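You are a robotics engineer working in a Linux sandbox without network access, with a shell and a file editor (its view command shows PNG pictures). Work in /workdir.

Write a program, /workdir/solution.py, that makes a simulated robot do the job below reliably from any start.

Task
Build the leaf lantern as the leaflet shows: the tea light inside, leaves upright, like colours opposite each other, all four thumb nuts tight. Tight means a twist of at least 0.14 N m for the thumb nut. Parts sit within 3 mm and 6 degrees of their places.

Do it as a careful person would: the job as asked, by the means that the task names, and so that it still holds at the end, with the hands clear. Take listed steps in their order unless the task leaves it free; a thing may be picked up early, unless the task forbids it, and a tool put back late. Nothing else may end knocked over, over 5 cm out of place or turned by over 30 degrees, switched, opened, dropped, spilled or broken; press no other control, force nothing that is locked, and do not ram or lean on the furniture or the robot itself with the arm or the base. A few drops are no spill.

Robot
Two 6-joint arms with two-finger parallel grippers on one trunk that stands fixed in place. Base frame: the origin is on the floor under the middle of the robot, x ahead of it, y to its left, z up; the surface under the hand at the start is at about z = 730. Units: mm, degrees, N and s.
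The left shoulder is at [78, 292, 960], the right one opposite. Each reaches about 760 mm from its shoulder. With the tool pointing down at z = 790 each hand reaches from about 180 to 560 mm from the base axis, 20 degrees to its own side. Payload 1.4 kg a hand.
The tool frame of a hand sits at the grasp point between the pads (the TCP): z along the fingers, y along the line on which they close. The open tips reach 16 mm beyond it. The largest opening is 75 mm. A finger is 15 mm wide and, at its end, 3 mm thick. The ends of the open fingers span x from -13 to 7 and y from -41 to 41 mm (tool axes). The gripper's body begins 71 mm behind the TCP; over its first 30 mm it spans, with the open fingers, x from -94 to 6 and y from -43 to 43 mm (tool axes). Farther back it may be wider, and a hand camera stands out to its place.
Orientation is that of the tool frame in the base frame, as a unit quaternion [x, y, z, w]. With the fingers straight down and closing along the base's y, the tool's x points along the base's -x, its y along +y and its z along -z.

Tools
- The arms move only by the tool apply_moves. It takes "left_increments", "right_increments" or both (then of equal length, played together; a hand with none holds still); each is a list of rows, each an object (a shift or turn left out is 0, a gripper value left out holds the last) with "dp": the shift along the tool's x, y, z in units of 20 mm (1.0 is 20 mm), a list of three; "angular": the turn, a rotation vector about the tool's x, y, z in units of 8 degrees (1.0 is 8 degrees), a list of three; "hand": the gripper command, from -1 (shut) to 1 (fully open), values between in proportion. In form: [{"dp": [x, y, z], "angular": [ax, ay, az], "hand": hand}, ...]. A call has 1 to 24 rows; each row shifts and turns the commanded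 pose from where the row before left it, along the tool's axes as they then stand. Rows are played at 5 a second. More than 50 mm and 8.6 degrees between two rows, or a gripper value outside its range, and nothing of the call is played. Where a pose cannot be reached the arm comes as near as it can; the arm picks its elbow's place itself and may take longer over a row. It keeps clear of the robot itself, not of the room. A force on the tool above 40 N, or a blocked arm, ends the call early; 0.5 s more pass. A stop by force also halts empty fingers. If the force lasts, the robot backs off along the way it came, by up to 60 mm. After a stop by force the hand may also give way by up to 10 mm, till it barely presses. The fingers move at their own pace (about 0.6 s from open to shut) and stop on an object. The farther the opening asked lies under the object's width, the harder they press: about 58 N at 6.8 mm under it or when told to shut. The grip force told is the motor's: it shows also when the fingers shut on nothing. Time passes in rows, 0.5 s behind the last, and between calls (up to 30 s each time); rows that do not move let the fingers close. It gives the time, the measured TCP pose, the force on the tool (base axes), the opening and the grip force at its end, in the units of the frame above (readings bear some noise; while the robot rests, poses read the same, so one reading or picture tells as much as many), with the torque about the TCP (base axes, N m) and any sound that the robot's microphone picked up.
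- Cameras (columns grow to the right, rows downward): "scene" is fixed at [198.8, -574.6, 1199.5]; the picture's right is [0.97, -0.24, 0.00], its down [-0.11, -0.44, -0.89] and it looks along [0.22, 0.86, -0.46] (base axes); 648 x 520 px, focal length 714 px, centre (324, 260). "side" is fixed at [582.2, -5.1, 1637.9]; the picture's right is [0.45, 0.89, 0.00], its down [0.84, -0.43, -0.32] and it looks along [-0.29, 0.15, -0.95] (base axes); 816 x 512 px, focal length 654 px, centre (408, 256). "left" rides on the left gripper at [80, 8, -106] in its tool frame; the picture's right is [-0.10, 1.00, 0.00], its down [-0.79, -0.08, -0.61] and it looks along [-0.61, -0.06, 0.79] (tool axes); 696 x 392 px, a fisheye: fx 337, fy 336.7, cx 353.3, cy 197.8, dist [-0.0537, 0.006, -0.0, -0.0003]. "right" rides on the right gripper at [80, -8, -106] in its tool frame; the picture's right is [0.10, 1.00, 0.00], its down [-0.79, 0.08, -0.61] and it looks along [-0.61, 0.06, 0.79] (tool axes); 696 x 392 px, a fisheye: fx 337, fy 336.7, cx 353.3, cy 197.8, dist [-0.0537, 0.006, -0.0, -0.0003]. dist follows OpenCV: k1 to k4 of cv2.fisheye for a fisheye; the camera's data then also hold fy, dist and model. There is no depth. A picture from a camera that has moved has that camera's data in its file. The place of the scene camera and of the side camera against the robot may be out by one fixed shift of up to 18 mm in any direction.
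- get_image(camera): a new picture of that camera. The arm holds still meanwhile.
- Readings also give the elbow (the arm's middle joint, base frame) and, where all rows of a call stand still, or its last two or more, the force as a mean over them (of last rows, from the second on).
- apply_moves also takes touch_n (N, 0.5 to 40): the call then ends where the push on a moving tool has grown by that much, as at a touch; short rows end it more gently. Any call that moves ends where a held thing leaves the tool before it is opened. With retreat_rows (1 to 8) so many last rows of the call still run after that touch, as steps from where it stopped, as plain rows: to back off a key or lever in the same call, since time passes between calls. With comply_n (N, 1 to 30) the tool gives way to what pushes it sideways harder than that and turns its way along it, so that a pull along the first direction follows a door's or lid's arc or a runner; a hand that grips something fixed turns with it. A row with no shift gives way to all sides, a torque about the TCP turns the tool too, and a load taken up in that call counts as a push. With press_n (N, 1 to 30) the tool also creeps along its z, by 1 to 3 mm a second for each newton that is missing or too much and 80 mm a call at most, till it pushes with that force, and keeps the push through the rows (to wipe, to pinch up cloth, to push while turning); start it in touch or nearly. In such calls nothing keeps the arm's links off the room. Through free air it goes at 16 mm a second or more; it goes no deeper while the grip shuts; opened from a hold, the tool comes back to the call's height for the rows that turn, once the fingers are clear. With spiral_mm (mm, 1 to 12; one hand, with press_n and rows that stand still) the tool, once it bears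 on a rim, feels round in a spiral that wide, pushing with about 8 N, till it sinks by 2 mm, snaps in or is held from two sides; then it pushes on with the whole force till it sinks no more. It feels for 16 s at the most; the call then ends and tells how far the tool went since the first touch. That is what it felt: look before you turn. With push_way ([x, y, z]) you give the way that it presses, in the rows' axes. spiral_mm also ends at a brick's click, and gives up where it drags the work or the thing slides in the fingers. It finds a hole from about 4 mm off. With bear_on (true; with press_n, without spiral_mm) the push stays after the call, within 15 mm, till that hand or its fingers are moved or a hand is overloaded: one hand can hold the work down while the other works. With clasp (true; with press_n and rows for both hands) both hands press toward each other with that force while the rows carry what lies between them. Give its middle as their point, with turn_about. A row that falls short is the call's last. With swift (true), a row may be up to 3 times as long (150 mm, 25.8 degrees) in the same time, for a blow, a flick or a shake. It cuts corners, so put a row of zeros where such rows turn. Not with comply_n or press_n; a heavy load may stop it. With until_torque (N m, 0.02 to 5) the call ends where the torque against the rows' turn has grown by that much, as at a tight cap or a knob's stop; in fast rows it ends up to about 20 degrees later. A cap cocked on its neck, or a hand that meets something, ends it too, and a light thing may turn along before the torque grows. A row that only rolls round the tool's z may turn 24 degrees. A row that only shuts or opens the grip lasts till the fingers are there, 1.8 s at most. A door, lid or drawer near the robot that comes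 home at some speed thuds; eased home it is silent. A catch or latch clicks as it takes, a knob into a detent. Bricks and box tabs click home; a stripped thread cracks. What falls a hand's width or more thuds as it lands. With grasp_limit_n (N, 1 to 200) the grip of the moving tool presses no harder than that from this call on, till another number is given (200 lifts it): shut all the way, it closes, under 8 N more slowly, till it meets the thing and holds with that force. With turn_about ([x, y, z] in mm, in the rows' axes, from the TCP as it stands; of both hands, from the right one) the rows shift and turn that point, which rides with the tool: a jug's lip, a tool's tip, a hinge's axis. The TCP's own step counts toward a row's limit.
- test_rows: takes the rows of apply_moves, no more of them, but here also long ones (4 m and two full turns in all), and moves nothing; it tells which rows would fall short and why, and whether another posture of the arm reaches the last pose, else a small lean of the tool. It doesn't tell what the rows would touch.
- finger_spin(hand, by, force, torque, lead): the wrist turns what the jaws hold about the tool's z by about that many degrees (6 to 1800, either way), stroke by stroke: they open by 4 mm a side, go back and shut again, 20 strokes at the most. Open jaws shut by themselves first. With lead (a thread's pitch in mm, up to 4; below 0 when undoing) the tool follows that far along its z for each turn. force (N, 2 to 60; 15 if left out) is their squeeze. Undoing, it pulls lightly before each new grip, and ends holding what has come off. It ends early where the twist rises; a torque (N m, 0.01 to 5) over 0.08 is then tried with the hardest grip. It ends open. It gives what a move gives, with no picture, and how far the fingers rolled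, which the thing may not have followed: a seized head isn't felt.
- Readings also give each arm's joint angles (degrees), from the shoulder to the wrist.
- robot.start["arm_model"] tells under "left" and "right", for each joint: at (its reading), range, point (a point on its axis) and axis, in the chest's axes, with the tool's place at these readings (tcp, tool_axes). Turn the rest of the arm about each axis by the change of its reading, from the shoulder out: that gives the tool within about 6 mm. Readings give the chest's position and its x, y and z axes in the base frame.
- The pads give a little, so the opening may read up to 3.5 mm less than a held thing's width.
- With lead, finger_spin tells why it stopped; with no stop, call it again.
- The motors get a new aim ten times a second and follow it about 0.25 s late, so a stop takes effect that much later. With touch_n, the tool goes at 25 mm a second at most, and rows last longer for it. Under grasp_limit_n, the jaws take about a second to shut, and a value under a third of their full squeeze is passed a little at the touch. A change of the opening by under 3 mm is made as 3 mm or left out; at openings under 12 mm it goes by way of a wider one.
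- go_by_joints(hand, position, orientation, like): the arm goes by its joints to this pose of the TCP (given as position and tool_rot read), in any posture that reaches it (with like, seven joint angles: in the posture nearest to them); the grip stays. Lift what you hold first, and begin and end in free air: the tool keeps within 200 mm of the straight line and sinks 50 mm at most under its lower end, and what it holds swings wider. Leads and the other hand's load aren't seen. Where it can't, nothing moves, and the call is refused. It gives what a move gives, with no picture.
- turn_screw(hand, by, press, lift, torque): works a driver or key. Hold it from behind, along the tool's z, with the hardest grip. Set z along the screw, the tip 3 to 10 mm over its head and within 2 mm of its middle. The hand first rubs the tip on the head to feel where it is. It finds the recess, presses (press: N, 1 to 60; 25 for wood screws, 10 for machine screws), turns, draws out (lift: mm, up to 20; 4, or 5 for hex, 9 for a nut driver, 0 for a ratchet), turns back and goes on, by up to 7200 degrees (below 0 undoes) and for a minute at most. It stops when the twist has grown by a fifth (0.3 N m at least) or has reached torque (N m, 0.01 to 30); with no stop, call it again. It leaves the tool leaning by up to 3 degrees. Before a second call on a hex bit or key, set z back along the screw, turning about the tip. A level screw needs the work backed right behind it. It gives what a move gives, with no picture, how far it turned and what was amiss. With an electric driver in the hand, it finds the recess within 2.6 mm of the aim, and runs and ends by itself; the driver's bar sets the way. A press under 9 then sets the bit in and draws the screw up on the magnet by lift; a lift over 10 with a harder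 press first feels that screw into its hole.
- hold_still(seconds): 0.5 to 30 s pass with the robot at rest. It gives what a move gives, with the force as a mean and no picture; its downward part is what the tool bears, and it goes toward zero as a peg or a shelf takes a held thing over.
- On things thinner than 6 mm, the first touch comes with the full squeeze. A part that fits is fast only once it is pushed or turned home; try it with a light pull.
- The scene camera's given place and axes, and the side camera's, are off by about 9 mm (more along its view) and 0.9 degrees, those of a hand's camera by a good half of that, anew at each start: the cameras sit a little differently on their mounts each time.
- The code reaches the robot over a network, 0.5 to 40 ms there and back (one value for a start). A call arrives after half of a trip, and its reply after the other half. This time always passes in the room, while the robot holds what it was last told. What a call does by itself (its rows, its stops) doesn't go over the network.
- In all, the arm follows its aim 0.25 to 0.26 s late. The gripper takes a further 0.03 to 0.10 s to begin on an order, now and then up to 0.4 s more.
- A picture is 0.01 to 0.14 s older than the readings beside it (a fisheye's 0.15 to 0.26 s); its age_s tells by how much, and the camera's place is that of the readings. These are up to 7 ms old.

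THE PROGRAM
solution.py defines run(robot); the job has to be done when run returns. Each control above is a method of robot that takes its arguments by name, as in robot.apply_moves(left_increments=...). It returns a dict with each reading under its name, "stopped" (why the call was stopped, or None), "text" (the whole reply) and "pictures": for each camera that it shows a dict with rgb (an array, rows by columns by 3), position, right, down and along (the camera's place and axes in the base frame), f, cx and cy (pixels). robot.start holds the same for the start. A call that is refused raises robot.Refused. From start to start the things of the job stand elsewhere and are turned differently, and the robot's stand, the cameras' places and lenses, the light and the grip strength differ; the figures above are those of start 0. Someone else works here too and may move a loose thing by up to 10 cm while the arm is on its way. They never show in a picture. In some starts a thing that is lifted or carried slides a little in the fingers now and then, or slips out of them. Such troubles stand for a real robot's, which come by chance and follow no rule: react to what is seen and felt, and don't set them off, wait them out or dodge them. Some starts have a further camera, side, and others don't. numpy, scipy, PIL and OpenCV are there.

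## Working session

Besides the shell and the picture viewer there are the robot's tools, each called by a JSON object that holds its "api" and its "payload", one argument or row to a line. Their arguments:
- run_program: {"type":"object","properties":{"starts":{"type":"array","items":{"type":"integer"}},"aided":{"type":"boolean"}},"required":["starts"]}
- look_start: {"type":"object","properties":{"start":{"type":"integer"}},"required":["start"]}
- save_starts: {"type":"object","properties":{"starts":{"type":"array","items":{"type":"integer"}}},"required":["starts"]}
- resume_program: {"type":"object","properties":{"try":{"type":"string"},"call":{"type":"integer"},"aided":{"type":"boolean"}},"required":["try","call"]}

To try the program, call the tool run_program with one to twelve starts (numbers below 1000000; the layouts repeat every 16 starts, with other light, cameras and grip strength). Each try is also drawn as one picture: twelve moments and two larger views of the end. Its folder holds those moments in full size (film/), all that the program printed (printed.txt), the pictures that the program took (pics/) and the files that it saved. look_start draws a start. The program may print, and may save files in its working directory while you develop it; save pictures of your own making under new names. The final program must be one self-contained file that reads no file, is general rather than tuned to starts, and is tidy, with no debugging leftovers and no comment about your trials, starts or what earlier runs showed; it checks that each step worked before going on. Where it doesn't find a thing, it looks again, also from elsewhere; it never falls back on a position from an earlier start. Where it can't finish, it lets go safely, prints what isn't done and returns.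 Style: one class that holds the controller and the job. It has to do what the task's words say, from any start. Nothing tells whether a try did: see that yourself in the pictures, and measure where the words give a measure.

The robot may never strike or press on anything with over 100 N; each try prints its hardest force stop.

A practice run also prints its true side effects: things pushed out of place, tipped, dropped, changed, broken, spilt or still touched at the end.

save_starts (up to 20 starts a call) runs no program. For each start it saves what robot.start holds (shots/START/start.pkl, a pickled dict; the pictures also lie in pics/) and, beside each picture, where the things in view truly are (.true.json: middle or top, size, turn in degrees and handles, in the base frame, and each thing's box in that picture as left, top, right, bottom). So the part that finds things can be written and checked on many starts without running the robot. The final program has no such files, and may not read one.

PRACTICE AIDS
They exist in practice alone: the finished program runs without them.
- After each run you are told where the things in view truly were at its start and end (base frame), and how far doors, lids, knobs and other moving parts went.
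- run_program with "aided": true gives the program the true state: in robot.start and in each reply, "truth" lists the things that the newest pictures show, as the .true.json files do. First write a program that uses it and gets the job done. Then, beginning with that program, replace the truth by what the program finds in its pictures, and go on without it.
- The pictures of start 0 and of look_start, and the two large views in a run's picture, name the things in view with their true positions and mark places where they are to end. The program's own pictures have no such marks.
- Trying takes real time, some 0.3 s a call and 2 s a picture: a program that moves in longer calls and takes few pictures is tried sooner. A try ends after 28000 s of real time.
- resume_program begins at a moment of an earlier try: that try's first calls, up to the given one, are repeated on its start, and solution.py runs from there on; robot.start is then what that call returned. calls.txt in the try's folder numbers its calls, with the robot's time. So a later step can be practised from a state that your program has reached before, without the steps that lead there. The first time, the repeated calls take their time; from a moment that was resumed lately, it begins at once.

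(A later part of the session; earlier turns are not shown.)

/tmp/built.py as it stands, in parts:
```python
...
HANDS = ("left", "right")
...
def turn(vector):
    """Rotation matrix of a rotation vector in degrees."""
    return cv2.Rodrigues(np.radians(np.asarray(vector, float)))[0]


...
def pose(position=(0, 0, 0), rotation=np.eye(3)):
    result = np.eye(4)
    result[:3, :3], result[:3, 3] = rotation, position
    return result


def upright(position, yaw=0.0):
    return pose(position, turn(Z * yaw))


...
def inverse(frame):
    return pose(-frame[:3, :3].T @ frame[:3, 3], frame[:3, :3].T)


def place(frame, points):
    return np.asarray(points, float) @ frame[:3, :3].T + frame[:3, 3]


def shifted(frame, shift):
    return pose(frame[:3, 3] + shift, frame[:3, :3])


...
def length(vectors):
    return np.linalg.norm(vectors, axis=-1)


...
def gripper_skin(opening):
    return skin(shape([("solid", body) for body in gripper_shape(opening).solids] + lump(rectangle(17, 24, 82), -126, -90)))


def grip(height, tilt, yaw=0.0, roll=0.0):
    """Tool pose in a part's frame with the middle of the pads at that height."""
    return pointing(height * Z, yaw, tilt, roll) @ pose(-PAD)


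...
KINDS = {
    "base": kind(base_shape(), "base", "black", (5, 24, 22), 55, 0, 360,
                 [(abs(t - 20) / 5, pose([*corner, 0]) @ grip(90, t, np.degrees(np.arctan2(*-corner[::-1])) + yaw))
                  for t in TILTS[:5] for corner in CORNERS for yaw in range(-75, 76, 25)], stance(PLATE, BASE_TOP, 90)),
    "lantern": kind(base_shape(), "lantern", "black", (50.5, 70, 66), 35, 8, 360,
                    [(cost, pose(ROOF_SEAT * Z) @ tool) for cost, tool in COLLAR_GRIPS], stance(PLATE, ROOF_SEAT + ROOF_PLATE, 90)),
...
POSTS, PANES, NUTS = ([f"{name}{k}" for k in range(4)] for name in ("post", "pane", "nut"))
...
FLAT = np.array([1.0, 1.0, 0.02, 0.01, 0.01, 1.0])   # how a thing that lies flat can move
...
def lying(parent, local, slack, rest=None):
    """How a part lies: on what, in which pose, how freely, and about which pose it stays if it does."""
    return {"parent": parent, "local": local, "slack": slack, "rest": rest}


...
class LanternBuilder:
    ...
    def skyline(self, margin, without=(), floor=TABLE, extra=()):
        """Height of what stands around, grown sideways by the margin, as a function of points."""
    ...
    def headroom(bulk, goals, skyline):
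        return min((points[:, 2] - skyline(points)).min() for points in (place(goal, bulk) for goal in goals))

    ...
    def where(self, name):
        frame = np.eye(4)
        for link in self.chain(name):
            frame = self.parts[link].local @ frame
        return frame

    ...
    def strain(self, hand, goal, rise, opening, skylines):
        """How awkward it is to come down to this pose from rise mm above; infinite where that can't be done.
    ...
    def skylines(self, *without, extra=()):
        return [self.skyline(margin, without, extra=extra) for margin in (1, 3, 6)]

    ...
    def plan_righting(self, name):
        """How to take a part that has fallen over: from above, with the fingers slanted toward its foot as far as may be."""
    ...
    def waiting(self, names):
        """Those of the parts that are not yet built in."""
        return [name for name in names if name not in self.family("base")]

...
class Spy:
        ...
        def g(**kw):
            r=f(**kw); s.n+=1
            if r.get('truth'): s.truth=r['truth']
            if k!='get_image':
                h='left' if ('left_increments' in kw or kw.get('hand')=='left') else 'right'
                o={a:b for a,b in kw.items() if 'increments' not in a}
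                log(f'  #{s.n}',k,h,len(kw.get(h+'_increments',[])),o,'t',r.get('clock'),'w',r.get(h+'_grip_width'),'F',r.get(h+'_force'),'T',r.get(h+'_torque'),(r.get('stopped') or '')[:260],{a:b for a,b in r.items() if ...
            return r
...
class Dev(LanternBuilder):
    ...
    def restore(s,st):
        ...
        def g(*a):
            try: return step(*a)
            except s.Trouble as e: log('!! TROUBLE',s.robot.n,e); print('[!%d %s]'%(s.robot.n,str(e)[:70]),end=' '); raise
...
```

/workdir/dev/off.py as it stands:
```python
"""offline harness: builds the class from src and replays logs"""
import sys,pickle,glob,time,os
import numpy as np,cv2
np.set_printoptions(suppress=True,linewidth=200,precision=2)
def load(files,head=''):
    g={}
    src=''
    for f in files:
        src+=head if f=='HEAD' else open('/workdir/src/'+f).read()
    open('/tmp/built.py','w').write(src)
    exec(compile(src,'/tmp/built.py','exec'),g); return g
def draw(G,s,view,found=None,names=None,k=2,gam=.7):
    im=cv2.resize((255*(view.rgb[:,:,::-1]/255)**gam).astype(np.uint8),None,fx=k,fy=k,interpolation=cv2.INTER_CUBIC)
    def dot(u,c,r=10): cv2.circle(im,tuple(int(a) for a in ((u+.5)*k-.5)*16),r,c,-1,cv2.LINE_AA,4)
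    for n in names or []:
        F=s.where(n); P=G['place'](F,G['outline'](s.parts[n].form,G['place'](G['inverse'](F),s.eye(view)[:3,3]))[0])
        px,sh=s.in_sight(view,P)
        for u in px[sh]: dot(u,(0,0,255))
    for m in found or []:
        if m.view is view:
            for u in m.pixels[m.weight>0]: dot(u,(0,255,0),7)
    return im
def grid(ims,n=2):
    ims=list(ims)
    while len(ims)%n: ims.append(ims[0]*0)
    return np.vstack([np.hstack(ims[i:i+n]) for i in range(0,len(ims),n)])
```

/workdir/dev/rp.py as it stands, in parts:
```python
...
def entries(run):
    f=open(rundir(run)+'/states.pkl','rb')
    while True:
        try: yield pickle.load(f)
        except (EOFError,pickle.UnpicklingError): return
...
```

View /workdir/v/a.png

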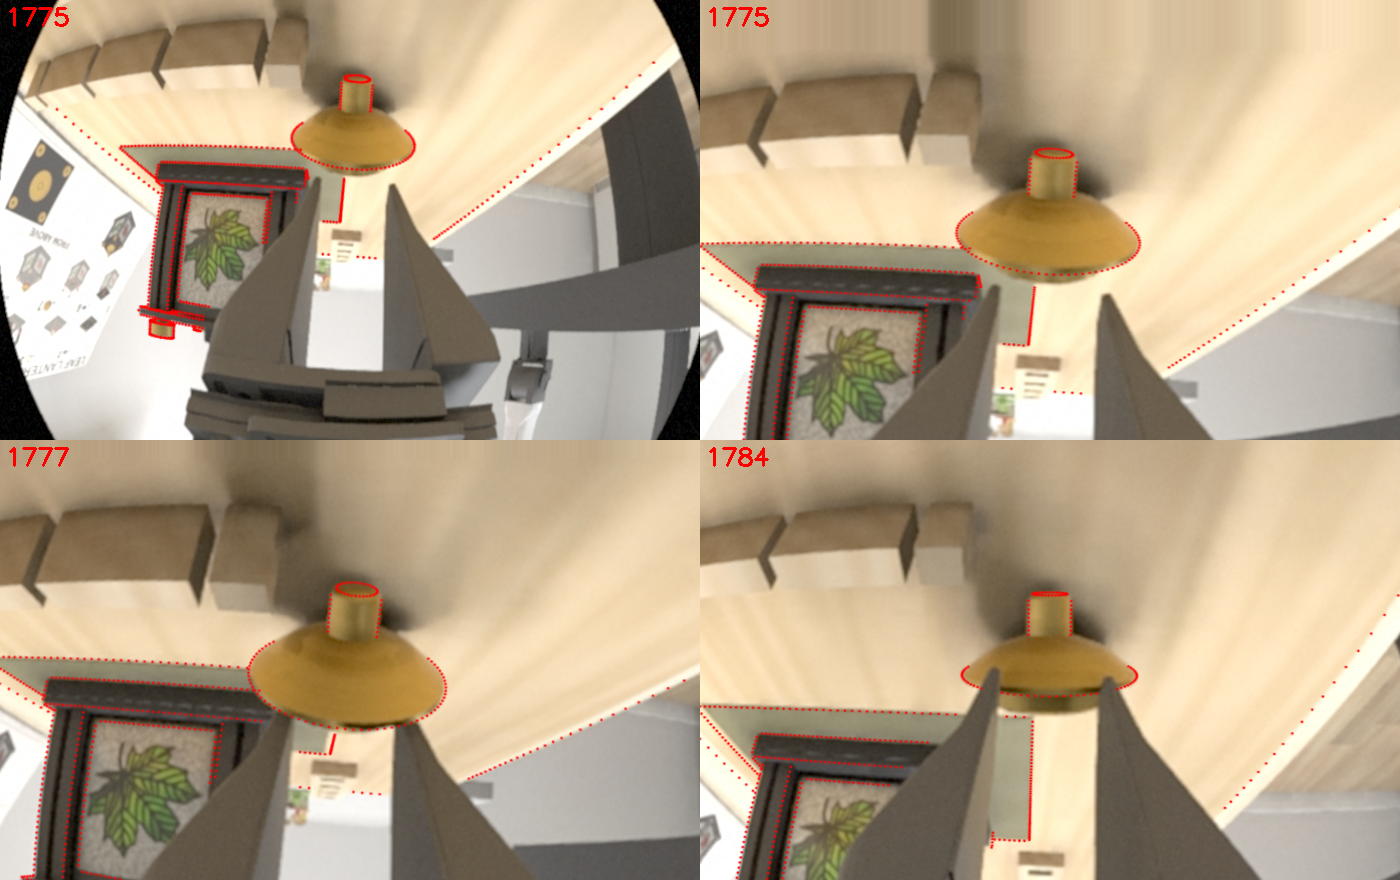

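```bash
cd /workdir && for r in runs/02[6-9]* runs/03*; do grep -h '^\*\* FOUND \(post\|pane\)' $r/log.txt 2>/dev/null | awk '!s[$3]++' | sed "s|^..|${r##*/}|" | sed -E 's/ +/ /g; s/FOUND //' | cut -c1-100; done | head -40; sed -n 1,94p src/b1_kit.py | grep -v '^$' | head -95
```

```text
026_start200 post3 <[13.91 14.64 11.47] z[0.03 1. 0. ] yaw 178> None 0.41
026_start200 post0 <[-38.8 91.77 11.46] z[ 0.84 -0.54 -0. ] yaw -122> None 0.50
026_start201 post0 <[25.21 58.75 1.07] z[ 0. -0. 1.] yaw 155> None 0.90
026_start201 post1 <[57.76 85.54 1.73] z[0. 0. 1.] yaw 1> None 0.24
026_start201 post2 <[-11.65 262.7 99.19] z[-0.42 -0.04 -0.91] yaw -70> None 0.28
026_start201 post3 <[ -4.66 256.98 0.04] z[ 0. -0. 1.] yaw 72> None 0.29
026_start202 post2 <[-50.09 258.97 0. ] z[0. 0. 1.] yaw 0> None 0.34
026_start202 post3 <[ 70.48 142. 10.05] z[-0.91 0.42 0. ] yaw -115> None 0.45
026_start203 post3 <[ -2.12 248.87 15.21] z[ 1. -0.01 0. ] yaw 90> None 0.46
026_start203 post2 <[-48.98 259.11 0.01] z[0. 0. 1.] yaw -1> None 0.65
026_start203 post1 <[-49.94 205.65 0.08] z[ 0. -0. 1.] yaw -1> None 0.60
026_start204 post1 <[-50. 205.28 0.11] z[ 0. -0. 1.] yaw -2> None 0.50
026_start204 post0 <[ 57.42 110.29 10.02] z[-1. -0.02 -0. ] yaw -89> None 0.47
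026_start205 post0 <[-49.72 150.49 0.06] z[ 0. -0.01 1. ] yaw -0> None 0.47
026_start205 post3 <[ 33.8 233.63 10.2 ] z[-0.97 0.02 0.22] yaw -91> None 0.43
026_start205 post1 <[-49.42 202.52 0.08] z[0. 0.01 1. ] yaw -2> None 0.59
026_start206 post0 <[-49.25 150.06 0.11] z[ 0. -0. 1.] yaw -1> None 0.43
026_start206 post1 <[ 18. 212.28 10.02] z[ 0.08 -1. 0. ] yaw 4> None 0.26
026_start207 post3 <[-49.73 315.26 0.02] z[-0.01 -0.01 1. ] yaw 1> None 0.43
026_start207 post2 <[-50.13 259.74 0.1 ] z[-0. -0.01 1. ] yaw 0> None 0.39
026_start207 post1 <[-50.64 204.42 -0.05] z[-0. 0.01 1. ] yaw -1> None 0.49
026_start208 post3 <[ -1.02 288.96 0.01] z[ 0. -0. 1.] yaw 80> None 0.33
026_start208 post0 <[60.7 15.39 1.01] z[ 0. -0. 1.] yaw -177> None 0.89
026_start208 post1 <[33.59 43.71 1.08] z[0. 0. 1.] yaw -134> None 0.37
026_start209 post0 <[-117.84 221.96 11.77] z[ 0.73 -0.66 0.2 ] yaw 50> None 0.38
026_start209 post3 <[ 84.75 309.23 10. ] z[-0.99 0.17 -0. ] yaw -100> None 0.66
026_start209 post1 <[ 51.6 105.44 10.2 ] z[-1. 0.03 0. ] yaw -92> None 0.41
026_start211 post3 <[ 47.57 222.13 0.05] z[ 0. -0. 1.] yaw 1> None 0.61
026_start211 post2 <[ 39.26 143.15 0.03] z[0. 0. 1.] yaw -0> None 0.29
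026_start211 post1 <[102.31 123.91 10.02] z[-0.97 0.25 0. ] yaw -105> None 0.17
026_start211 post0 <[-26.05 104.81 24. ] z[-0.38 0.93 -0. ] yaw 22> None 0.36
026_start214 post0 <[-49.51 150.32 0.03] z[ 0. -0. 1.] yaw 0> None 0.41
026_start214 post3 <[ -8.55 235.8 24.3 ] z[-1. -0.04 -0. ] yaw -88> None 0.32
035_start100 post0 <[161.14 109.51 10.48] z[-0.98 -0.2 0.01] yaw -78> None 0.32
035_start100 post2 <[-49.06 257.87 -0.03] z[0. 0.01 1. ] yaw -3> None 0.58
035_start102 post3 <[-88.28 237.81 24.83] z[ 1. 0.03 -0. ] yaw 92> None 0.31
035_start107 post1 <[-166.57 254.23 10.5 ] z[ 0.93 -0.37 -0. ] yaw 68> None 0.34
035_start109 post3 <[-49.36 315.06 0.15] z[ 0. -0.01 1. ] yaw 0> None 0.74
035_start111 pane3 <[ 129.58 -237.31 0.27] z[0.06 0. 1. ] yaw 90> None 0.24
035_start113 post3 <[ 98.71 344.11 10.04] z[-0.9 -0.43 0. ] yaw -64> None 0.31
# ---------------------------------------------------------------------------- the kit
# Each part has its origin in the middle of its foot. The board's is in the middle of its top.
BOARD_TOP = 739.0                           # about; in the robot's frame
BOARD, TABLE = np.array([175.0, 360.0]), -9.0  # half the board's size, and the height of the table under it
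MAT = np.array([55.0, 0.0, 1.0])            # middle of the mat's top on the board
BASE_TOP, SEAT, ROD_TIP = 15.0, 11.0, 126.0  # heights on the base: its top, its hollows, the rods' tips
CORNERS = rectangle(50, 50)                 # the rods
POST_HEIGHT, PANE_HEIGHT, NUT_HEIGHT, DOME_PLUG = 100.0, 98.0, 14.1, 10.0
ROOF_PLATE, ROOF_HEIGHT, COLLAR = 5.7, 21.8, 26.0
ROOF_SEAT = SEAT + POST_HEIGHT
NUT_DOWN = ROOF_SEAT + ROOF_PLATE
NUT_LEAD_IN, NUT_GRIP, PITCH = 3.4, 4.0, 1.0  # how far a nut slips on unturned, how high the fingertips hold it, its thread
CELL = 1.5                                  # grid on which things are searched for
PAD = np.array([0.0, 0.0, 7.0])             # middle of the pads in the tool frame
def board_shape():
    return shape(rim(rectangle(95, 95, *MAT[:2]), MAT[2], step=4) + rim(rectangle(*BOARD), 0, step=12))
def room_shape():
    """The racks, and the leaflet that leans back behind the board."""
    pieces = lump(rectangle(18, 108, -50, 232.5), 0, 12)
    for y in (-265, -205):
        pieces += lump(rectangle(83, 6, 62.5, y), 0, 21)
    for step in range(12):
        pieces += lump(rectangle(80, 360, 280 + 13 * step), TABLE, 25 * step + 15)
    return shape(pieces)
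def base_shape():
    pieces = block(rectangle(66, 66), 0, BASE_TOP)
    for x, y in CORNERS:
        pieces += barrel(3, BASE_TOP, ROD_TIP - 10, x, y, step=4) + barrel(3, ROD_TIP - 10, ROD_TIP - 1, x, y, step=1.5)
    return shape(pieces, dark=True)
def post_shape():
    quarter = np.array([[-10, -10], [-2.2, -10], [-2.2, -6], [2.2, -6], [2.2, -10]])
    section = np.vstack([quarter @ turn(Z * angle)[:2, :2].T for angle in (0, 90, 180, 270)])
    square = rectangle(10, 10)
    return shape(rim(section, POST_HEIGHT, 1, 2) + rim(section, 0, -1, 2) + uprights(square, 0, POST_HEIGHT)
                 + lump(square, 0, POST_HEIGHT), dark=True)
def pane_shape():
    """A dark frame round a light window."""
    pieces, window = block(rectangle(43, 1.5), 0, PANE_HEIGHT), np.insert(rectangle(35.5, 41.2), 1, 0, 1)
    for side, k in product((-1, 1), range(4)):
        start, end = window[[k - 1, k]] + [0, 1.5 * side, PANE_HEIGHT / 2]
        pieces += edge(start, end, side * Y, -side * Y - 0.001 * unit(window[k - 1] + window[k]))
    return shape(pieces, dark=True, gloss=0.3)
def roof_shape():
    pieces = block(rectangle(66, 66), 0, ROOF_PLATE) + barrel(COLLAR, ROOF_PLATE, ROOF_HEIGHT)
    pieces += ring(19.9, ROOF_HEIGHT, outward=-1) + ring(COLLAR, ROOF_HEIGHT)
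    return shape(pieces, dark=True)
def nut_shape():
    bore = ring(3.3, NUT_HEIGHT, outward=-1, step=1) + ring(3.3, 0, -1, -1, step=1)
    return shape(drum(10.8, 4, NUT_HEIGHT, 1.5) + bore + ring(6.8, 0, -1, step=2.5) + barrel(6.8, 0, 4))
def light_shape():
    return shape(drum(18.3, 0, 16) + lump(3.5 * circle(6)[:, :2], 16, 33))
def dome_shape():
    cap = np.vstack([radius * circle(16) + height * Z for radius, height in ((29, DOME_PLUG + 1), (23, 17), (8, 22))])
    return shape(ring(29, DOME_PLUG + 1) + ring(5.5, 36.9, step=1) + barrel(6.9, 22, 36, step=1.5) + solid(cap)
                 + lump(18 * circle(12)[:, :2], 0, DOME_PLUG))
def platform_shape():
    """The front of the robot, in its own frame."""
    pieces = lump(rectangle(155, 410), BOARD_TOP, 863)
    for side in (-1, 1):
        pieces += lump(65 * circle(12)[:, :2] + [60, 300 * side], 868, 1030)
    return shape(pieces)
def gripper_shape(opening):
    """The outlines of the fingers as the hand's own camera sees them, and the bulk of the hand."""
    pieces = []
    for side in (-1, 1):
        def at(x, y, z):
            return np.array([x, side * (opening / 2 + y), z])
        tip, knuckle, root = at(7, 2.89, 16), at(7.1, 7.65, -11.7), at(7.05, 21.95, -46.1)
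        pieces += edge(tip, knuckle, X, side * Y, 1.5) + edge(knuckle, root, X, side * Y, 1.5)
```

```bash
cd /workdir/dev && cat > q6.py <<'E'
from rp import *
import time
rng=np.random.default_rng(int(sys.argv[2]))
def anyhow(s,name):
    kind,sk=s.parts[name].kind,s.skylines(name); best=np.inf
    for h,spin,tilt,roll in product((50,30,70,15,85),kind.turns,(90,75,105,60,120,45,135),(0,15,-15,30,-30)):
        tool=s.where(name)@spin@pose(h*Z)@pose(rotation=turn(Z*roll))@grip(0,tilt)
        if tool[2,2]<-.6:
            for t in (tool,tool@pose(rotation=turn(Z*180))):
                lift=max(0,1.5-s.headroom(gripper_skin(kind.opening),[t],sk[0]))
                if lift<9:
                    for hand in HANDS:
                        c=s.strain(hand,shifted(t,lift*Z),kind.rise,kind.opening,sk)
                        if c<np.inf: return True
    return False
tot=np.zeros(4)
for R in sorted(glob.glob('/workdir/runs/'+sys.argv[1]+'*')):
    run=os.path.basename(R)
    marks=[d for d in entries(run) if d['tag']=='mark' and 'light' in d['state']['parts'] and d['state']['parts']['light']['parent']=='base' and not d['state']['missing']
           and 0<sum(d['state']['parts'][p]['parent']=='base' for p in POSTS)<4]
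    out=[]
    for k in range(7):
        d=marks[rng.integers(len(marks))]; s=Dev.__new__(Dev); s.restore(d['state']); s.barred=[]
        name=rng.choice(s.waiting(POSTS)); a=s.where(name)[:3,3]; b=s.where('base')[:3,3]; g=s.skyline(1,[name])
        while True:
            p=(a+(b-a)*rng.uniform(0.1,.9)+rng.normal(size=3)*55+[25,0,0])*[1,1,0]
            f=upright(p+10*Z,rng.uniform(0,360))@pose(rotation=turn(X*90))@pose(-50*Z)
            h=g(place(f,KINDS['post'].skin))
            if h.max()<2 and np.median(h)>=0: break
        vars(s.parts[name]).update(lying(None,f,FLAT))
        r=[s.plan_righting(name) is not None]; r.append(r[0] or anyhow(s,name))
        if not r[0]:
            s.parts['base'].local=pose([0,-900,0]); r+=[s.plan_righting(name) is not None]; r.append(r[1] or r[2] or anyhow(s,name))
            out.append('(%.0f,%.0f d%.0f %s)'%(*place(inverse(s.where('platform')),p)[:2],length(p-b),''.join(str(int(x)) for x in r)))
        else: r+=[1,1]
        tot+=r
    print(run[-3:],*out,flush=True)
print(tot/84)
E
timeout 560 python q6.py 036 1 > /tmp/a & timeout 560 python q6.py 034 2 > /tmp/b; wait; cat /tmp/a /tmp/b
```

```text
300 (537,73 d170 0101) (523,87 d170 0111)
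301 (415,96 d130 0111)
302 (455,31 d109 0111)
303 (553,21 d145 0101) (558,-51 d148 0111)
305 (363,96 d135 0111) (514,11 d148 0111) (383,42 d81 0011)
307
309 (548,-26 d132 0111)
310
312 (491,191 d259 0101) (518,175 d259 0101)
313 (370,319 d363 0101)
314
315 (504,57 d130 0111) (390,88 d130 0111) (513,-97 d112 0111)
[0.81 0.99 0.94 1.  ]
t80
t81 (445,52 d117 0111) (467,-55 d95 0111) (335,42 d90 0111) (450,-116 d108 0111)
t84 (379,68 d120 0111) (393,93 d135 0111)
t85 (469,67 d123 0111) (535,-0 d128 0111) (496,37 d114 0111)
t86
t89 (375,345 d390 0101)
t90 (511,89 d150 0111)
t91 (551,32 d151 0111)
t92 (445,73 d116 0111) (467,51 d105 0111) (545,120 d206 0101) (537,54 d155 0111)
t93 (372,74 d132 0111) (386,139 d181 0101)
t94 (201,168 d272 0101)
t95 (431,73 d93 0011) (491,53 d105 0111) (576,10 d164 0111) (559,-8 d145 0111)
[0.73 0.99 0.95 1.  ]
```

```bash
cd /workdir && grep -n -A7 '^def solid\|^def shape\|^def lean_of\|^def pointing' src/a_geometry.py | cut -c1-190; sh dev/l2.sh 037_start320 1438 1446 dome,base 170 | grep -v 'follow_b\|back_off\|recover\|regain' | cut -c1-200 | head -24;  sh dev/l2.sh 037_start325 1622 1629 dome 200 | grep -v 'follow_b\|back_off\|recover\|regain' | cut -c1-130 | head -16; sh dev/l2.sh 037_start329 940 945 nut0,nut1,nut2,nut3 200 | grep -v 'follow_b\|back_off\|recover\|regain' | cut -c1-200 | head -16
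```

```text
47:def pointing(position, yaw=0.0, tilt=0.0, roll=0.0):
48-    """Tool pose: fingers down, tilted toward the heading yaw and rolled about that heading."""
49-    return pose(position, turn(Z * yaw) @ turn(X * roll) @ turn(-Y * tilt) @ np.diag([-1.0, 1, -1]))
50-
51-
52-def inverse(frame):
53-    return pose(-frame[:3, :3].T @ frame[:3, 3], frame[:3, :3].T)
54-
--
89:def lean_of(frame):
90-    return np.degrees(np.arccos(np.clip(frame[2, 2], -1, 1)))
91-
92-
93-def wrap(angle, period=360.0):
94-    return (angle + period / 2) % period - period / 2
95-
96-
--
162:def solid(points):
163-    points = np.array(points, float)
164-    planes = np.unique(ConvexHull(points).equations.round(6), axis=0)
165-    middle = (points.min(0) + points.max(0)) / 2
166-    return [("solid", SimpleNamespace(points=points, planes=planes, middle=middle, radius=length(points - middle).max()))]
167-
168-
169-def lump(corners, low, high):
--
192:def shape(pieces, dark=False, gloss=0.0):
193-    """Faces across y mirror their surroundings, and so do not show, where the sine of the angle of view is under gloss."""
194-    def of(kind):
195-        return [piece for name, piece in pieces if name == kind]
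196-    return SimpleNamespace(edges=np.vstack(of("edge") + [np.zeros((0, 12))]), barrels=np.vstack(of("barrel") + [np.zeros((0, 4))]),
197-                           solids=of("solid"), dark=dark, gloss=gloss)
198-
199-
 #1438 left 3 w 65.8 F [0.4, -0.6, -0.6]
 Ll1439 1.00 base 1.00/7 [-0.9 1.35 -0.13 -0.04 0.16 0.27]
<< lookout right <[-39.24 -165.32 197.37] z[0.25 0.43 -0.87] yaw -120> 0.1s
>> travel right <[-39.24 -165.32 197.37] z[0.25 0.43 -0.87] yaw -120> 75
 #1440 right 19 w 74.6 F [0.5, 0.5, 0.3]
 Ll1441,r1442 0.99 base 0.98/83 [-0.12 0.67 0.16 0.03 0.03 -0.1 ]
== MARK 1442 bring t=1822
>> install [dome] seat<[0 0 122.8] z[0 0 1.] yaw 0>
>> fetch [dome] seat<[0 0 122.8] z[0 0 1.] yaw 0>
<< lookout right <[55.64 -260.1 222.03] z[0 0.5 -0.87] yaw -90> 0.1s
>> travel right <[55.64 -260.1 222.03] z[0 0.5 -0.87] yaw -90> 75
 #1443 right 6 w 74.6 F [-0.7, -0.4, -0.9]
>> pick left dome <[1.57 -0.91 41.4 ] z[-0.22 0.13 -0.97] yaw 150>
>> travel left <[-158.67 -14.23 85.64] z[-0.22 0.13 -0.97] yaw 150> 28
 #1444 left 11 w 27.8 F [0.1, 1.3, 0.3] {'left hand out of reach, approached as far as the arm can': "row 10 (row 10: the arm would meet the robot's body; short by 3.0 mm
>> bar left <[-158.89 -14.61 85.64] z[-0.22 0.12 -0.97] yaw 150> did not get there: out of reach
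!! TROUBLE 1444 the left hand did not get there: out of reach
 #1445 left 1 w 65.8 F [-0.4, 1.5, 0.6]
 #1446 left 4 w 65.8 F [0.8, 0.0, -1.7]
>> crown
>> clear_site
== MARK 1446 bring t=1830
>> install [dome] seat<[0 0 122.8] z[0 0 1.] yaw 0>
>> fetch [dome] seat<[0 0 122.8] z[0 0 1.] yaw 0>
 #1622 right 4 {'swift': True} w 20.7 F [-1.2, -2.7, 4.9]
 stroke nut2 (150.0, 141.0, 2.0) felt [0.07] left 0.00/6.70
 #1623 right 4 {'swift': True} w 19.6 F [0.4, -0.8, 6.1]
 stroke nut2 (141.0, 132.0, 2.0) felt [-0.08] left 0.00/6.73
 #1624 right 4 {'swift': True} w 19.2 F [1.8, 0.1, 5.0]
 stroke nut2 (132.0, 123.0, 2.0) felt [0.14] left 0.00/6.75
 #1625 right 4 {'swift': True} w 19.6 F [1.5, -1.1, 3.2]
 stroke nut2 (123.0, 114.0, 2.0) felt [0.29] left 0.00/6.78
 #1626 right 4 {'swift': True} w 19.6 F [2.7, -0.3, 3.5]
 stroke nut2 (114.0, 111.0, 2.0) felt [0.24] left 0.00/6.78
 #1627 right 4 {'swift': True} w 19.6 F [1.6, -0.1, 2.8]
 stroke nut2 (111.0, 108.0, 2.0) felt [0.24] left 0.00/6.79
 #1628 right 4 {'swift': True} w 0.0 F [-1.0, -0.6, 0.3] stopped in row 4 (right hand): the held thing left the tool; the commande
>> bar right <[-68.66 -125.19 138.03] z[0.23 0.45 -0.86] yaw -117> did not get there: stopped in row 4 (right hand): the held thin
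!! TROUBLE 1628 the right hand did not get there: stopped in row 4 (right hand): the held thing left the tool; the commanded pose 
 #1629 left 2 w 0.0 F [0.1, -0.1, -0.6]
 #940 right 21 w 34.5 F [0.1, 0.8, 0.6]
>> travel left <[68.12 -57.57 169.97] z[0.1 0.15 -0.98] yaw -127> 34
 #941 left 21 w 33.8 F [-3.7, 2.4, -1.8]
 Ll942 0.96 nut3 0.80/64 [0.18 0.04 0.14 0 0 0 ] nut2 0.83/42 [0.11 0.08 -0.17 0 0 0 ] nut1 0.85/20 [-0.17 0.08 0.15 0 0 0 ]
 #943 left 2 w 33.8 F [-4.0, 3.3, -2.9]
 #944 left 2 w 33.8 F [-4.5, 3.7, -2.2]
 #945 left 2 w 33.8 F [-2.9, 2.3, -2.5]
>> bar left <[68.85 -58.45 167.41] z[0.1 0.15 -0.98] yaw -128> is held up by something
!! TROUBLE 945 the left hand is held up by something
>> install [nut0 nut1 nut2 nut3] seat<[50 50 122.6] z[0 0 1.] yaw 0>
<< offset nut0 [-100.57 -99.75 -0.09] 0.0s
<< offset nut1 [-100.19 0.04 -4.25] 0.0s
<< offset nut2 [-0.08 -99.89 -5.74] 0.0s
<< offset nut3 [0.08 0.49 -0.25] 0.0s
>> run_down nut3
<< plan_strokes nut3 {cost=56.33 name=nut3 hand=left grip=<[-3.5 0 21.61] z[0.5 0 -0.87] yaw 180> first=30 last=-105 pin=None anchor=[69.51 -57.15 120.21] pull=0} 0.2s
```

```bash
cd /workdir; cp -r src src_037; wc -c src/*; cat src/g_plan*
```

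```text
  9094 src/a_geometry.py
 12302 src/b1_kit.py
  4600 src/b2_arm.py
 15251 src/c_class.py
 14429 src/d_vision.py
 14665 src/e_find.py
  5481 src/f_survey.py
 13860 src/g_plan.py
 16122 src/h_handle.py
  6742 src/i_nuts.py
  5398 src/j_job.py
    51 src/z_run.py
117995 total

    # ------------------------------------------------------------------------ choosing how to take a part

    def strain(self, hand, goal, rise, opening, skylines):
        """How awkward it is to come down to this pose from rise mm above; infinite where that can't be done.

        An empty hand keeps some room in reserve, for the part may come to lie otherwise in the fingers than planned."""
        goals = [shifted(goal, height * Z) for height in (rise, 0)]
        reading = self.reading_for(hand, goal, 1)
        joints = [joints_of(hand, shifted(reading, height * Z)) for height in (rise, 0)]
        margin, reserve = min(margin for _, margin in joints), 0 if self.arms[hand].load else 2
        if margin < 2 + reserve or meets_robot(reading, opening):
            return np.inf
        failures = sum(length(twist_between(goal, barred) / [1, 1, 5, 0.3, 0.3, 0.3]) < 30 for other, barred in self.barred if other == hand)
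        roll = joints[1][0][5]
        cramped = [self.headroom(with_motor(gripper_skin(opening), roll), goals, skyline) < reserve - 1.5 for skyline in skylines]
        if cramped[0] or failures > 1:
            return np.inf
        sight = np.linspace((goals[0] @ self.arms[hand].mount)[:3, 3], place(goal, PAD), 20)
        blind = (sight[:, 2] < skylines[1](sight)).any()
        across = max(0, 40 - SIDE[hand] * reading[1, 3]) / 25
        return max(0, 30 - margin) / 4 + abs(roll) / 40 + across + 3 * sum(cramped) + 8 * blind + 8 * failures

    def skylines(self, *without, extra=()):
        return [self.skyline(margin, without, extra=extra) for margin in (1, 3, 6)]

    def seat_pose(self, seat):
        return self.where(seat.parent) @ seat.frame

    def best_turn(self, hand, name, grip, seat, skylines, opening):
        """Strain and pose of the part for the easiest of the like ways in which it can sit in the seat, held with this grip."""
        kind, options = self.parts[name].kind, []
        lean = leaning(kind, grip) if seat.free else None
        for spin in [upright([0, 0, 0], yaw) @ lean for yaw in range(0, 360, 30)] if seat.free else kind.turns:
            frame, strain = self.seat_pose(seat) @ spin, 0.0
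            for yaw in range(0, seat.sweep + 1, 30):
                if strain < np.inf:
                    strain = max(strain, self.strain(hand, frame @ upright([0, 0, 0], -yaw) @ grip, seat.hover, opening, skylines))
            options.append((strain, spin))
        return min(options, key=lambda option: option[0])

    def plan(self, name, target, limit=np.inf, grips=None):
        """The hand and the grip that best take the part from where it is to the target seat; its cost is the limit if none does better."""
        part, kind, skylines = self.parts[name], self.parts[name].kind, self.skylines(name)
        source, best = seat(np.eye(4), hover=kind.rise, parent=name), SimpleNamespace(cost=limit, hand=None)
        held = part.parent in HANDS
        for cost, grip in [(0, inverse(part.local))] if held else sorted(grips or kind.grips, key=lambda entry: entry[0]):
            for hand in [part.parent] if held else HANDS:
                if cost < best.cost:
                    first, spin = (0, np.eye(4)) if held else self.best_turn(hand, name, grip, source, skylines, kind.opening)
                    if cost + first < best.cost:
                        hold = grip if held else squared(grip)
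                        second, last_spin = self.best_turn(hand, name, hold, target, skylines, kind.release)
                        if cost + first + second < best.cost:
                            end = self.seat_pose(target) @ last_spin
                            best = SimpleNamespace(cost=cost + first + second, name=name, hand=hand, grip=spin @ grip, end=end, goal=end @ hold)
        return best

    def plan_righting(self, name):
        """How to take a part that has fallen over: from above, with the fingers slanted toward its foot as far as may be."""
        kind, skylines, options = self.parts[name].kind, self.skylines(name), []
        flips = [np.eye(4), pose(POST_HEIGHT * Z, turn(X * 180))][:1 + (name in POSTS)]
        for flip, spin, tilt in product(flips, kind.turns, range(-175, 180, 5)):
            frame = self.where(name) @ flip @ spin
            tool = frame @ grip(kind.waist, tilt)
            if tool[2, 2] < -0.6 and abs(tool[2, 1]) < (0.14 if kind.small else 0.72) and (kind.small or abs(tilt) < 85):
                lift = max(0, 1.5 - self.headroom(gripper_skin(kind.opening), [tool], skylines[0]))
                tool = shifted(tool, lift * Z)
                options += [SimpleNamespace(cost=abs(tilt - 10) / 4 + lift / 2 + self.strain(hand, tool, kind.rise, kind.opening, skylines),
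                                            hand=hand, frame=frame, grip=inverse(frame) @ tool) for hand in HANDS if lift < 9]
        spots = list(islice(self.free_spots(name), 20))
        for option in sorted(options, key=lambda option: option.cost):
            if option.cost < np.inf and any(self.best_turn(option.hand, name, option.grip, spot, skylines, kind.release)[0] < 12 for spot in spots):
                return option
        return None

    def ease(self, name, frame, skylines):
        """The least cost of taking the part from this pose."""
        kind, best = self.parts[name].kind, np.inf
        for cost, grip in sorted(kind.grips, key=lambda entry: entry[0]):
            for hand in HANDS:
                if cost < best:
                    best = min(best, cost + self.best_turn(hand, name, grip, seat(frame, hover=kind.rise, parent=None), skylines, kind.opening)[0])
        return best

    def lookout(self, hand, work):
        """A pose from which the hand can watch the lantern, across the line of sight of the other one at work there."""
        skylines, best = [self.skyline(margin) for margin in (8, 15)], (np.inf, None)
        sight = unit((work[0] @ self.arms[OTHER[hand]].mount)[:2, 2])
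        for distance in (190, 220, 260):
            for bearing in SIDE[hand] * np.arange(60, 166, 15):
                way = turn(Z * bearing) @ X
                goal = pointing(self.where("base")[:3, 3] + distance * way + (130 + 0.35 * distance) * Z, bearing + 180, 30)
                cost = distance / 15 + 12 * (way[:2] @ sight) ** 2 - 3 * (length(goal[:3, 3] - self.where(hand)[:3, 3]) < 12)
                cost += self.strain(hand, goal, 0, 75, skylines)
                if cost < best[0] and self.gaps(hand, [goal], work).min() > 36:
                    best = (cost, goal)
        return best[1]

    def plan_strokes(self, name, pinned):
        """How one hand can turn a nut in long and easy strokes; if pinned, while the other one's fingertips hold the roof down.

        A stroke is a whole number of the nut's eight flats."""
        axis, skylines, best = self.rod_axis(name, NUT_DOWN + 1.5), self.skylines(name), SimpleNamespace(cost=np.inf)
        yaws = np.arange(0, 360, 15)
        for hand in HANDS:
            pins = [(tilt / 10 + self.strain(OTHER[hand], pin, 20, 0, skylines), pin)
                    for spot in PIN_SPOTS if pinned and length(place(self.where("base"), spot) - axis[:3, 3]) > 100
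                    for tilt in (10, 25, 40) for yaw in yaws[::2] for pin in [self.where("base") @ pose(spot) @ grip_above(2.5, tilt, yaw)]]
            pins = [(cost, pin) for cost, pin in pins if cost < np.inf] + [(40, self.true_pose(OTHER[hand], mirrored(OTHER[hand], *REST)))]
            for tilt in (0, 10, 20, 30):
                grip = grip_above(NUT_GRIP, tilt)
                goals = [axis @ upright([0, 0, 0], yaw) @ grip for yaw in yaws]
                gaps = self.gaps(hand, goals, [pin for _, pin in pins], (34, 0))
                strains = np.c_[[self.strain(hand, goal, 20, 34, skylines) for goal in goals]] + np.where(gaps < 12, np.inf, np.maximum(35 - gaps, 0) / 5)
                for flats in (1, 2, 3, 4):
                    costs = np.max([np.roll(strains, k, 0) for k in range(3 * flats + 1)], 0) + [cost for cost, _ in pins] + tilt / 10 + 30 / flats
                    first, choice = np.unravel_index(costs.argmin(), costs.shape)
                    if costs.min() < best.cost:
                        best = SimpleNamespace(cost=costs.min(), name=name, hand=hand, grip=grip, first=yaws[first], last=yaws[first] - 45 * flats,
                                               pin=pins[choice][1] if choice < len(pins) - 1 else None, anchor=axis[:3, 3], pull=0)
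        if best.cost == np.inf:
            raise self.Trouble("no hand can turn the thumb nut there")
        return best

    # ------------------------------------------------------------------------ choosing where to work

    def lane(self, site):
        """The strip of board over which the base slides between its mat and the site."""
        return np.vstack([place(frame, np.c_[rectangle(66, 66), np.full(4, 15)]) for frame in (pose(MAT), self.where("base"), site)])

    def surroundings(self, name, site):
        """Skylines as they will be when the part's turn comes."""
        lantern = place(pose(MAT) if name == "dome" else site, np.c_[rectangle(66, 66), np.full(4, 135)])
        return self.skylines(name, "base", extra=[lantern])

    def in_lane(self, names, site):
        """Which of these things stand in the way of the base."""
        lane = self.skyline(10, self.parts, extra=[self.lane(site)])
        return [name for name in names if lane(place(self.where(name), skin(self.parts[name].form))).max() > 5]

    def loose(self):
        return [name for name in ("light", *NUTS, "dome") if name in self.parts and not self.parts[name].parent]

    def sites(self, ahead, left):
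        """Poses on the board at these distances ahead of the robot and to its left."""
        return [pose(place(self.where("platform"), [x, y, BOARD_TOP]) * [1, 1, 0]) for x in ahead for y in left]

    def choose_site(self):
        """Where the lantern can be built with the least trouble: the panes need it within close reach of the hands."""
        base, home, best = self.parts["base"], self.where("base"), (np.inf, None)
        for site in [home, *self.sites((415, 395, 375), range(-40, 61, 20))]:
            if site is not home and (self.in_lane(["room", "roof", *POSTS, *PANES], site) or site[0, 3] < 72 - BOARD[0]):
                continue
            cost = (site is not home) * (8 + 4 * len(self.in_lane(self.loose(), site)) + length(site[:3, 3] - home[:3, 3]) / 50)
            base.local = site
            for place_for_pane in PANE_SEATS:
                cost += self.plan(PANES[1], place_for_pane, best[0] - cost).cost if cost < best[0] else 0
            base.local = home
            if cost < best[0]:
                best = (cost, site)
        if best[1] is None:
            raise self.Trouble("there is no place where the hands reach all round the lantern")
        return best[1]

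    def site_clear_of(self, name):
        """Where the lantern can be carried in a straight line to leave more room round the part, if anywhere."""
        here, spot, ground = self.where("base"), self.where(name)[:3, 3], self.skyline(3, ["base"])
        footprint, best = np.mgrid[-66:67:6, -66:67:6, 0:1].reshape(3, -1).T, (length(here[:3, 3] - spot) + 15, None)
        for site in self.sites(range(355, 456, 20), range(-140, 141, 20)):
            way = length(site[:3, 3] - here[:3, 3])
            gain = min(length(site[:3, 3] - spot), 220) - way / 8
            if gain > best[0]:
                heights = ground(np.array([place(between(here, site, share), footprint) for share in np.linspace(10 / way, 1, 12)]))
                if heights.max() < 2 and heights[-1].min() >= 0:
                    best = (gain, site)
        return best[1]

    def free_spots(self, name):
        """Seats on the board for a part that is to be put down, the handiest first."""
        part = self.parts[name]
        if name in PANES:
            others = [self.where(other)[:3, 3] for other in PANES if other in self.parts and other != name]
            yield from (slot for slot in RACK_SLOTS if all(length(slot.frame[:3, 3] - other) > 20 for other in others))
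            return
        radius = length(part.kind.skin[:, :2]).max()
        taken, ground = self.skyline(int(radius) + 22, [name], extra=[self.lane(self.site)]), self.skyline(int(radius), self.parts)
        spots = np.mgrid[radius + 12 - BOARD[0]:BOARD[0] - radius:16, radius + 12 - BOARD[1]:BOARD[1] - radius:16, 0:1].reshape(3, -1).T
        spots = spots[(taken(spots) < 1.5) & (ground(spots) == 0)]
        handy = length(place(inverse(self.where("platform")), spots)[:, :2] - [350, 0])
        spots = spots[np.argsort(length(spots - self.where(name)[:3, 3]) + handy)]
        while len(spots):
            yield seat(upright(spots[0], yaw_of(self.where(name))), hover=part.kind.lift, parent=None, free=True)
            spots = spots[length(spots - spots[0]) > 30]

    def plan_aside(self, name, onward=None):
        """A free spot for the part, and the plan for taking it there. From there it is easily taken, to the onward seat if one is given."""
        part, later, best = self.parts[name], self.surroundings(name, self.site), (np.inf, None, None)
        for count, spot in enumerate(self.free_spots(name)):
            if count > (5 if best[0] < np.inf else 40):
                break
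            plan = self.plan(name, spot, best[0])
            if plan.hand:
                self.parts[name] = SimpleNamespace(**dict(vars(part), local=upright(spot.frame[:3, 3], yaw_of(plan.end)), parent=None))
                cost = plan.cost + (self.plan(name, onward, best[0] - plan.cost).cost if onward else self.ease(name, self.where(name), later))
                self.parts[name] = part
                if cost < best[0] - 0.01:
                    best = (cost, plan, spot)
        return best[1:]
```

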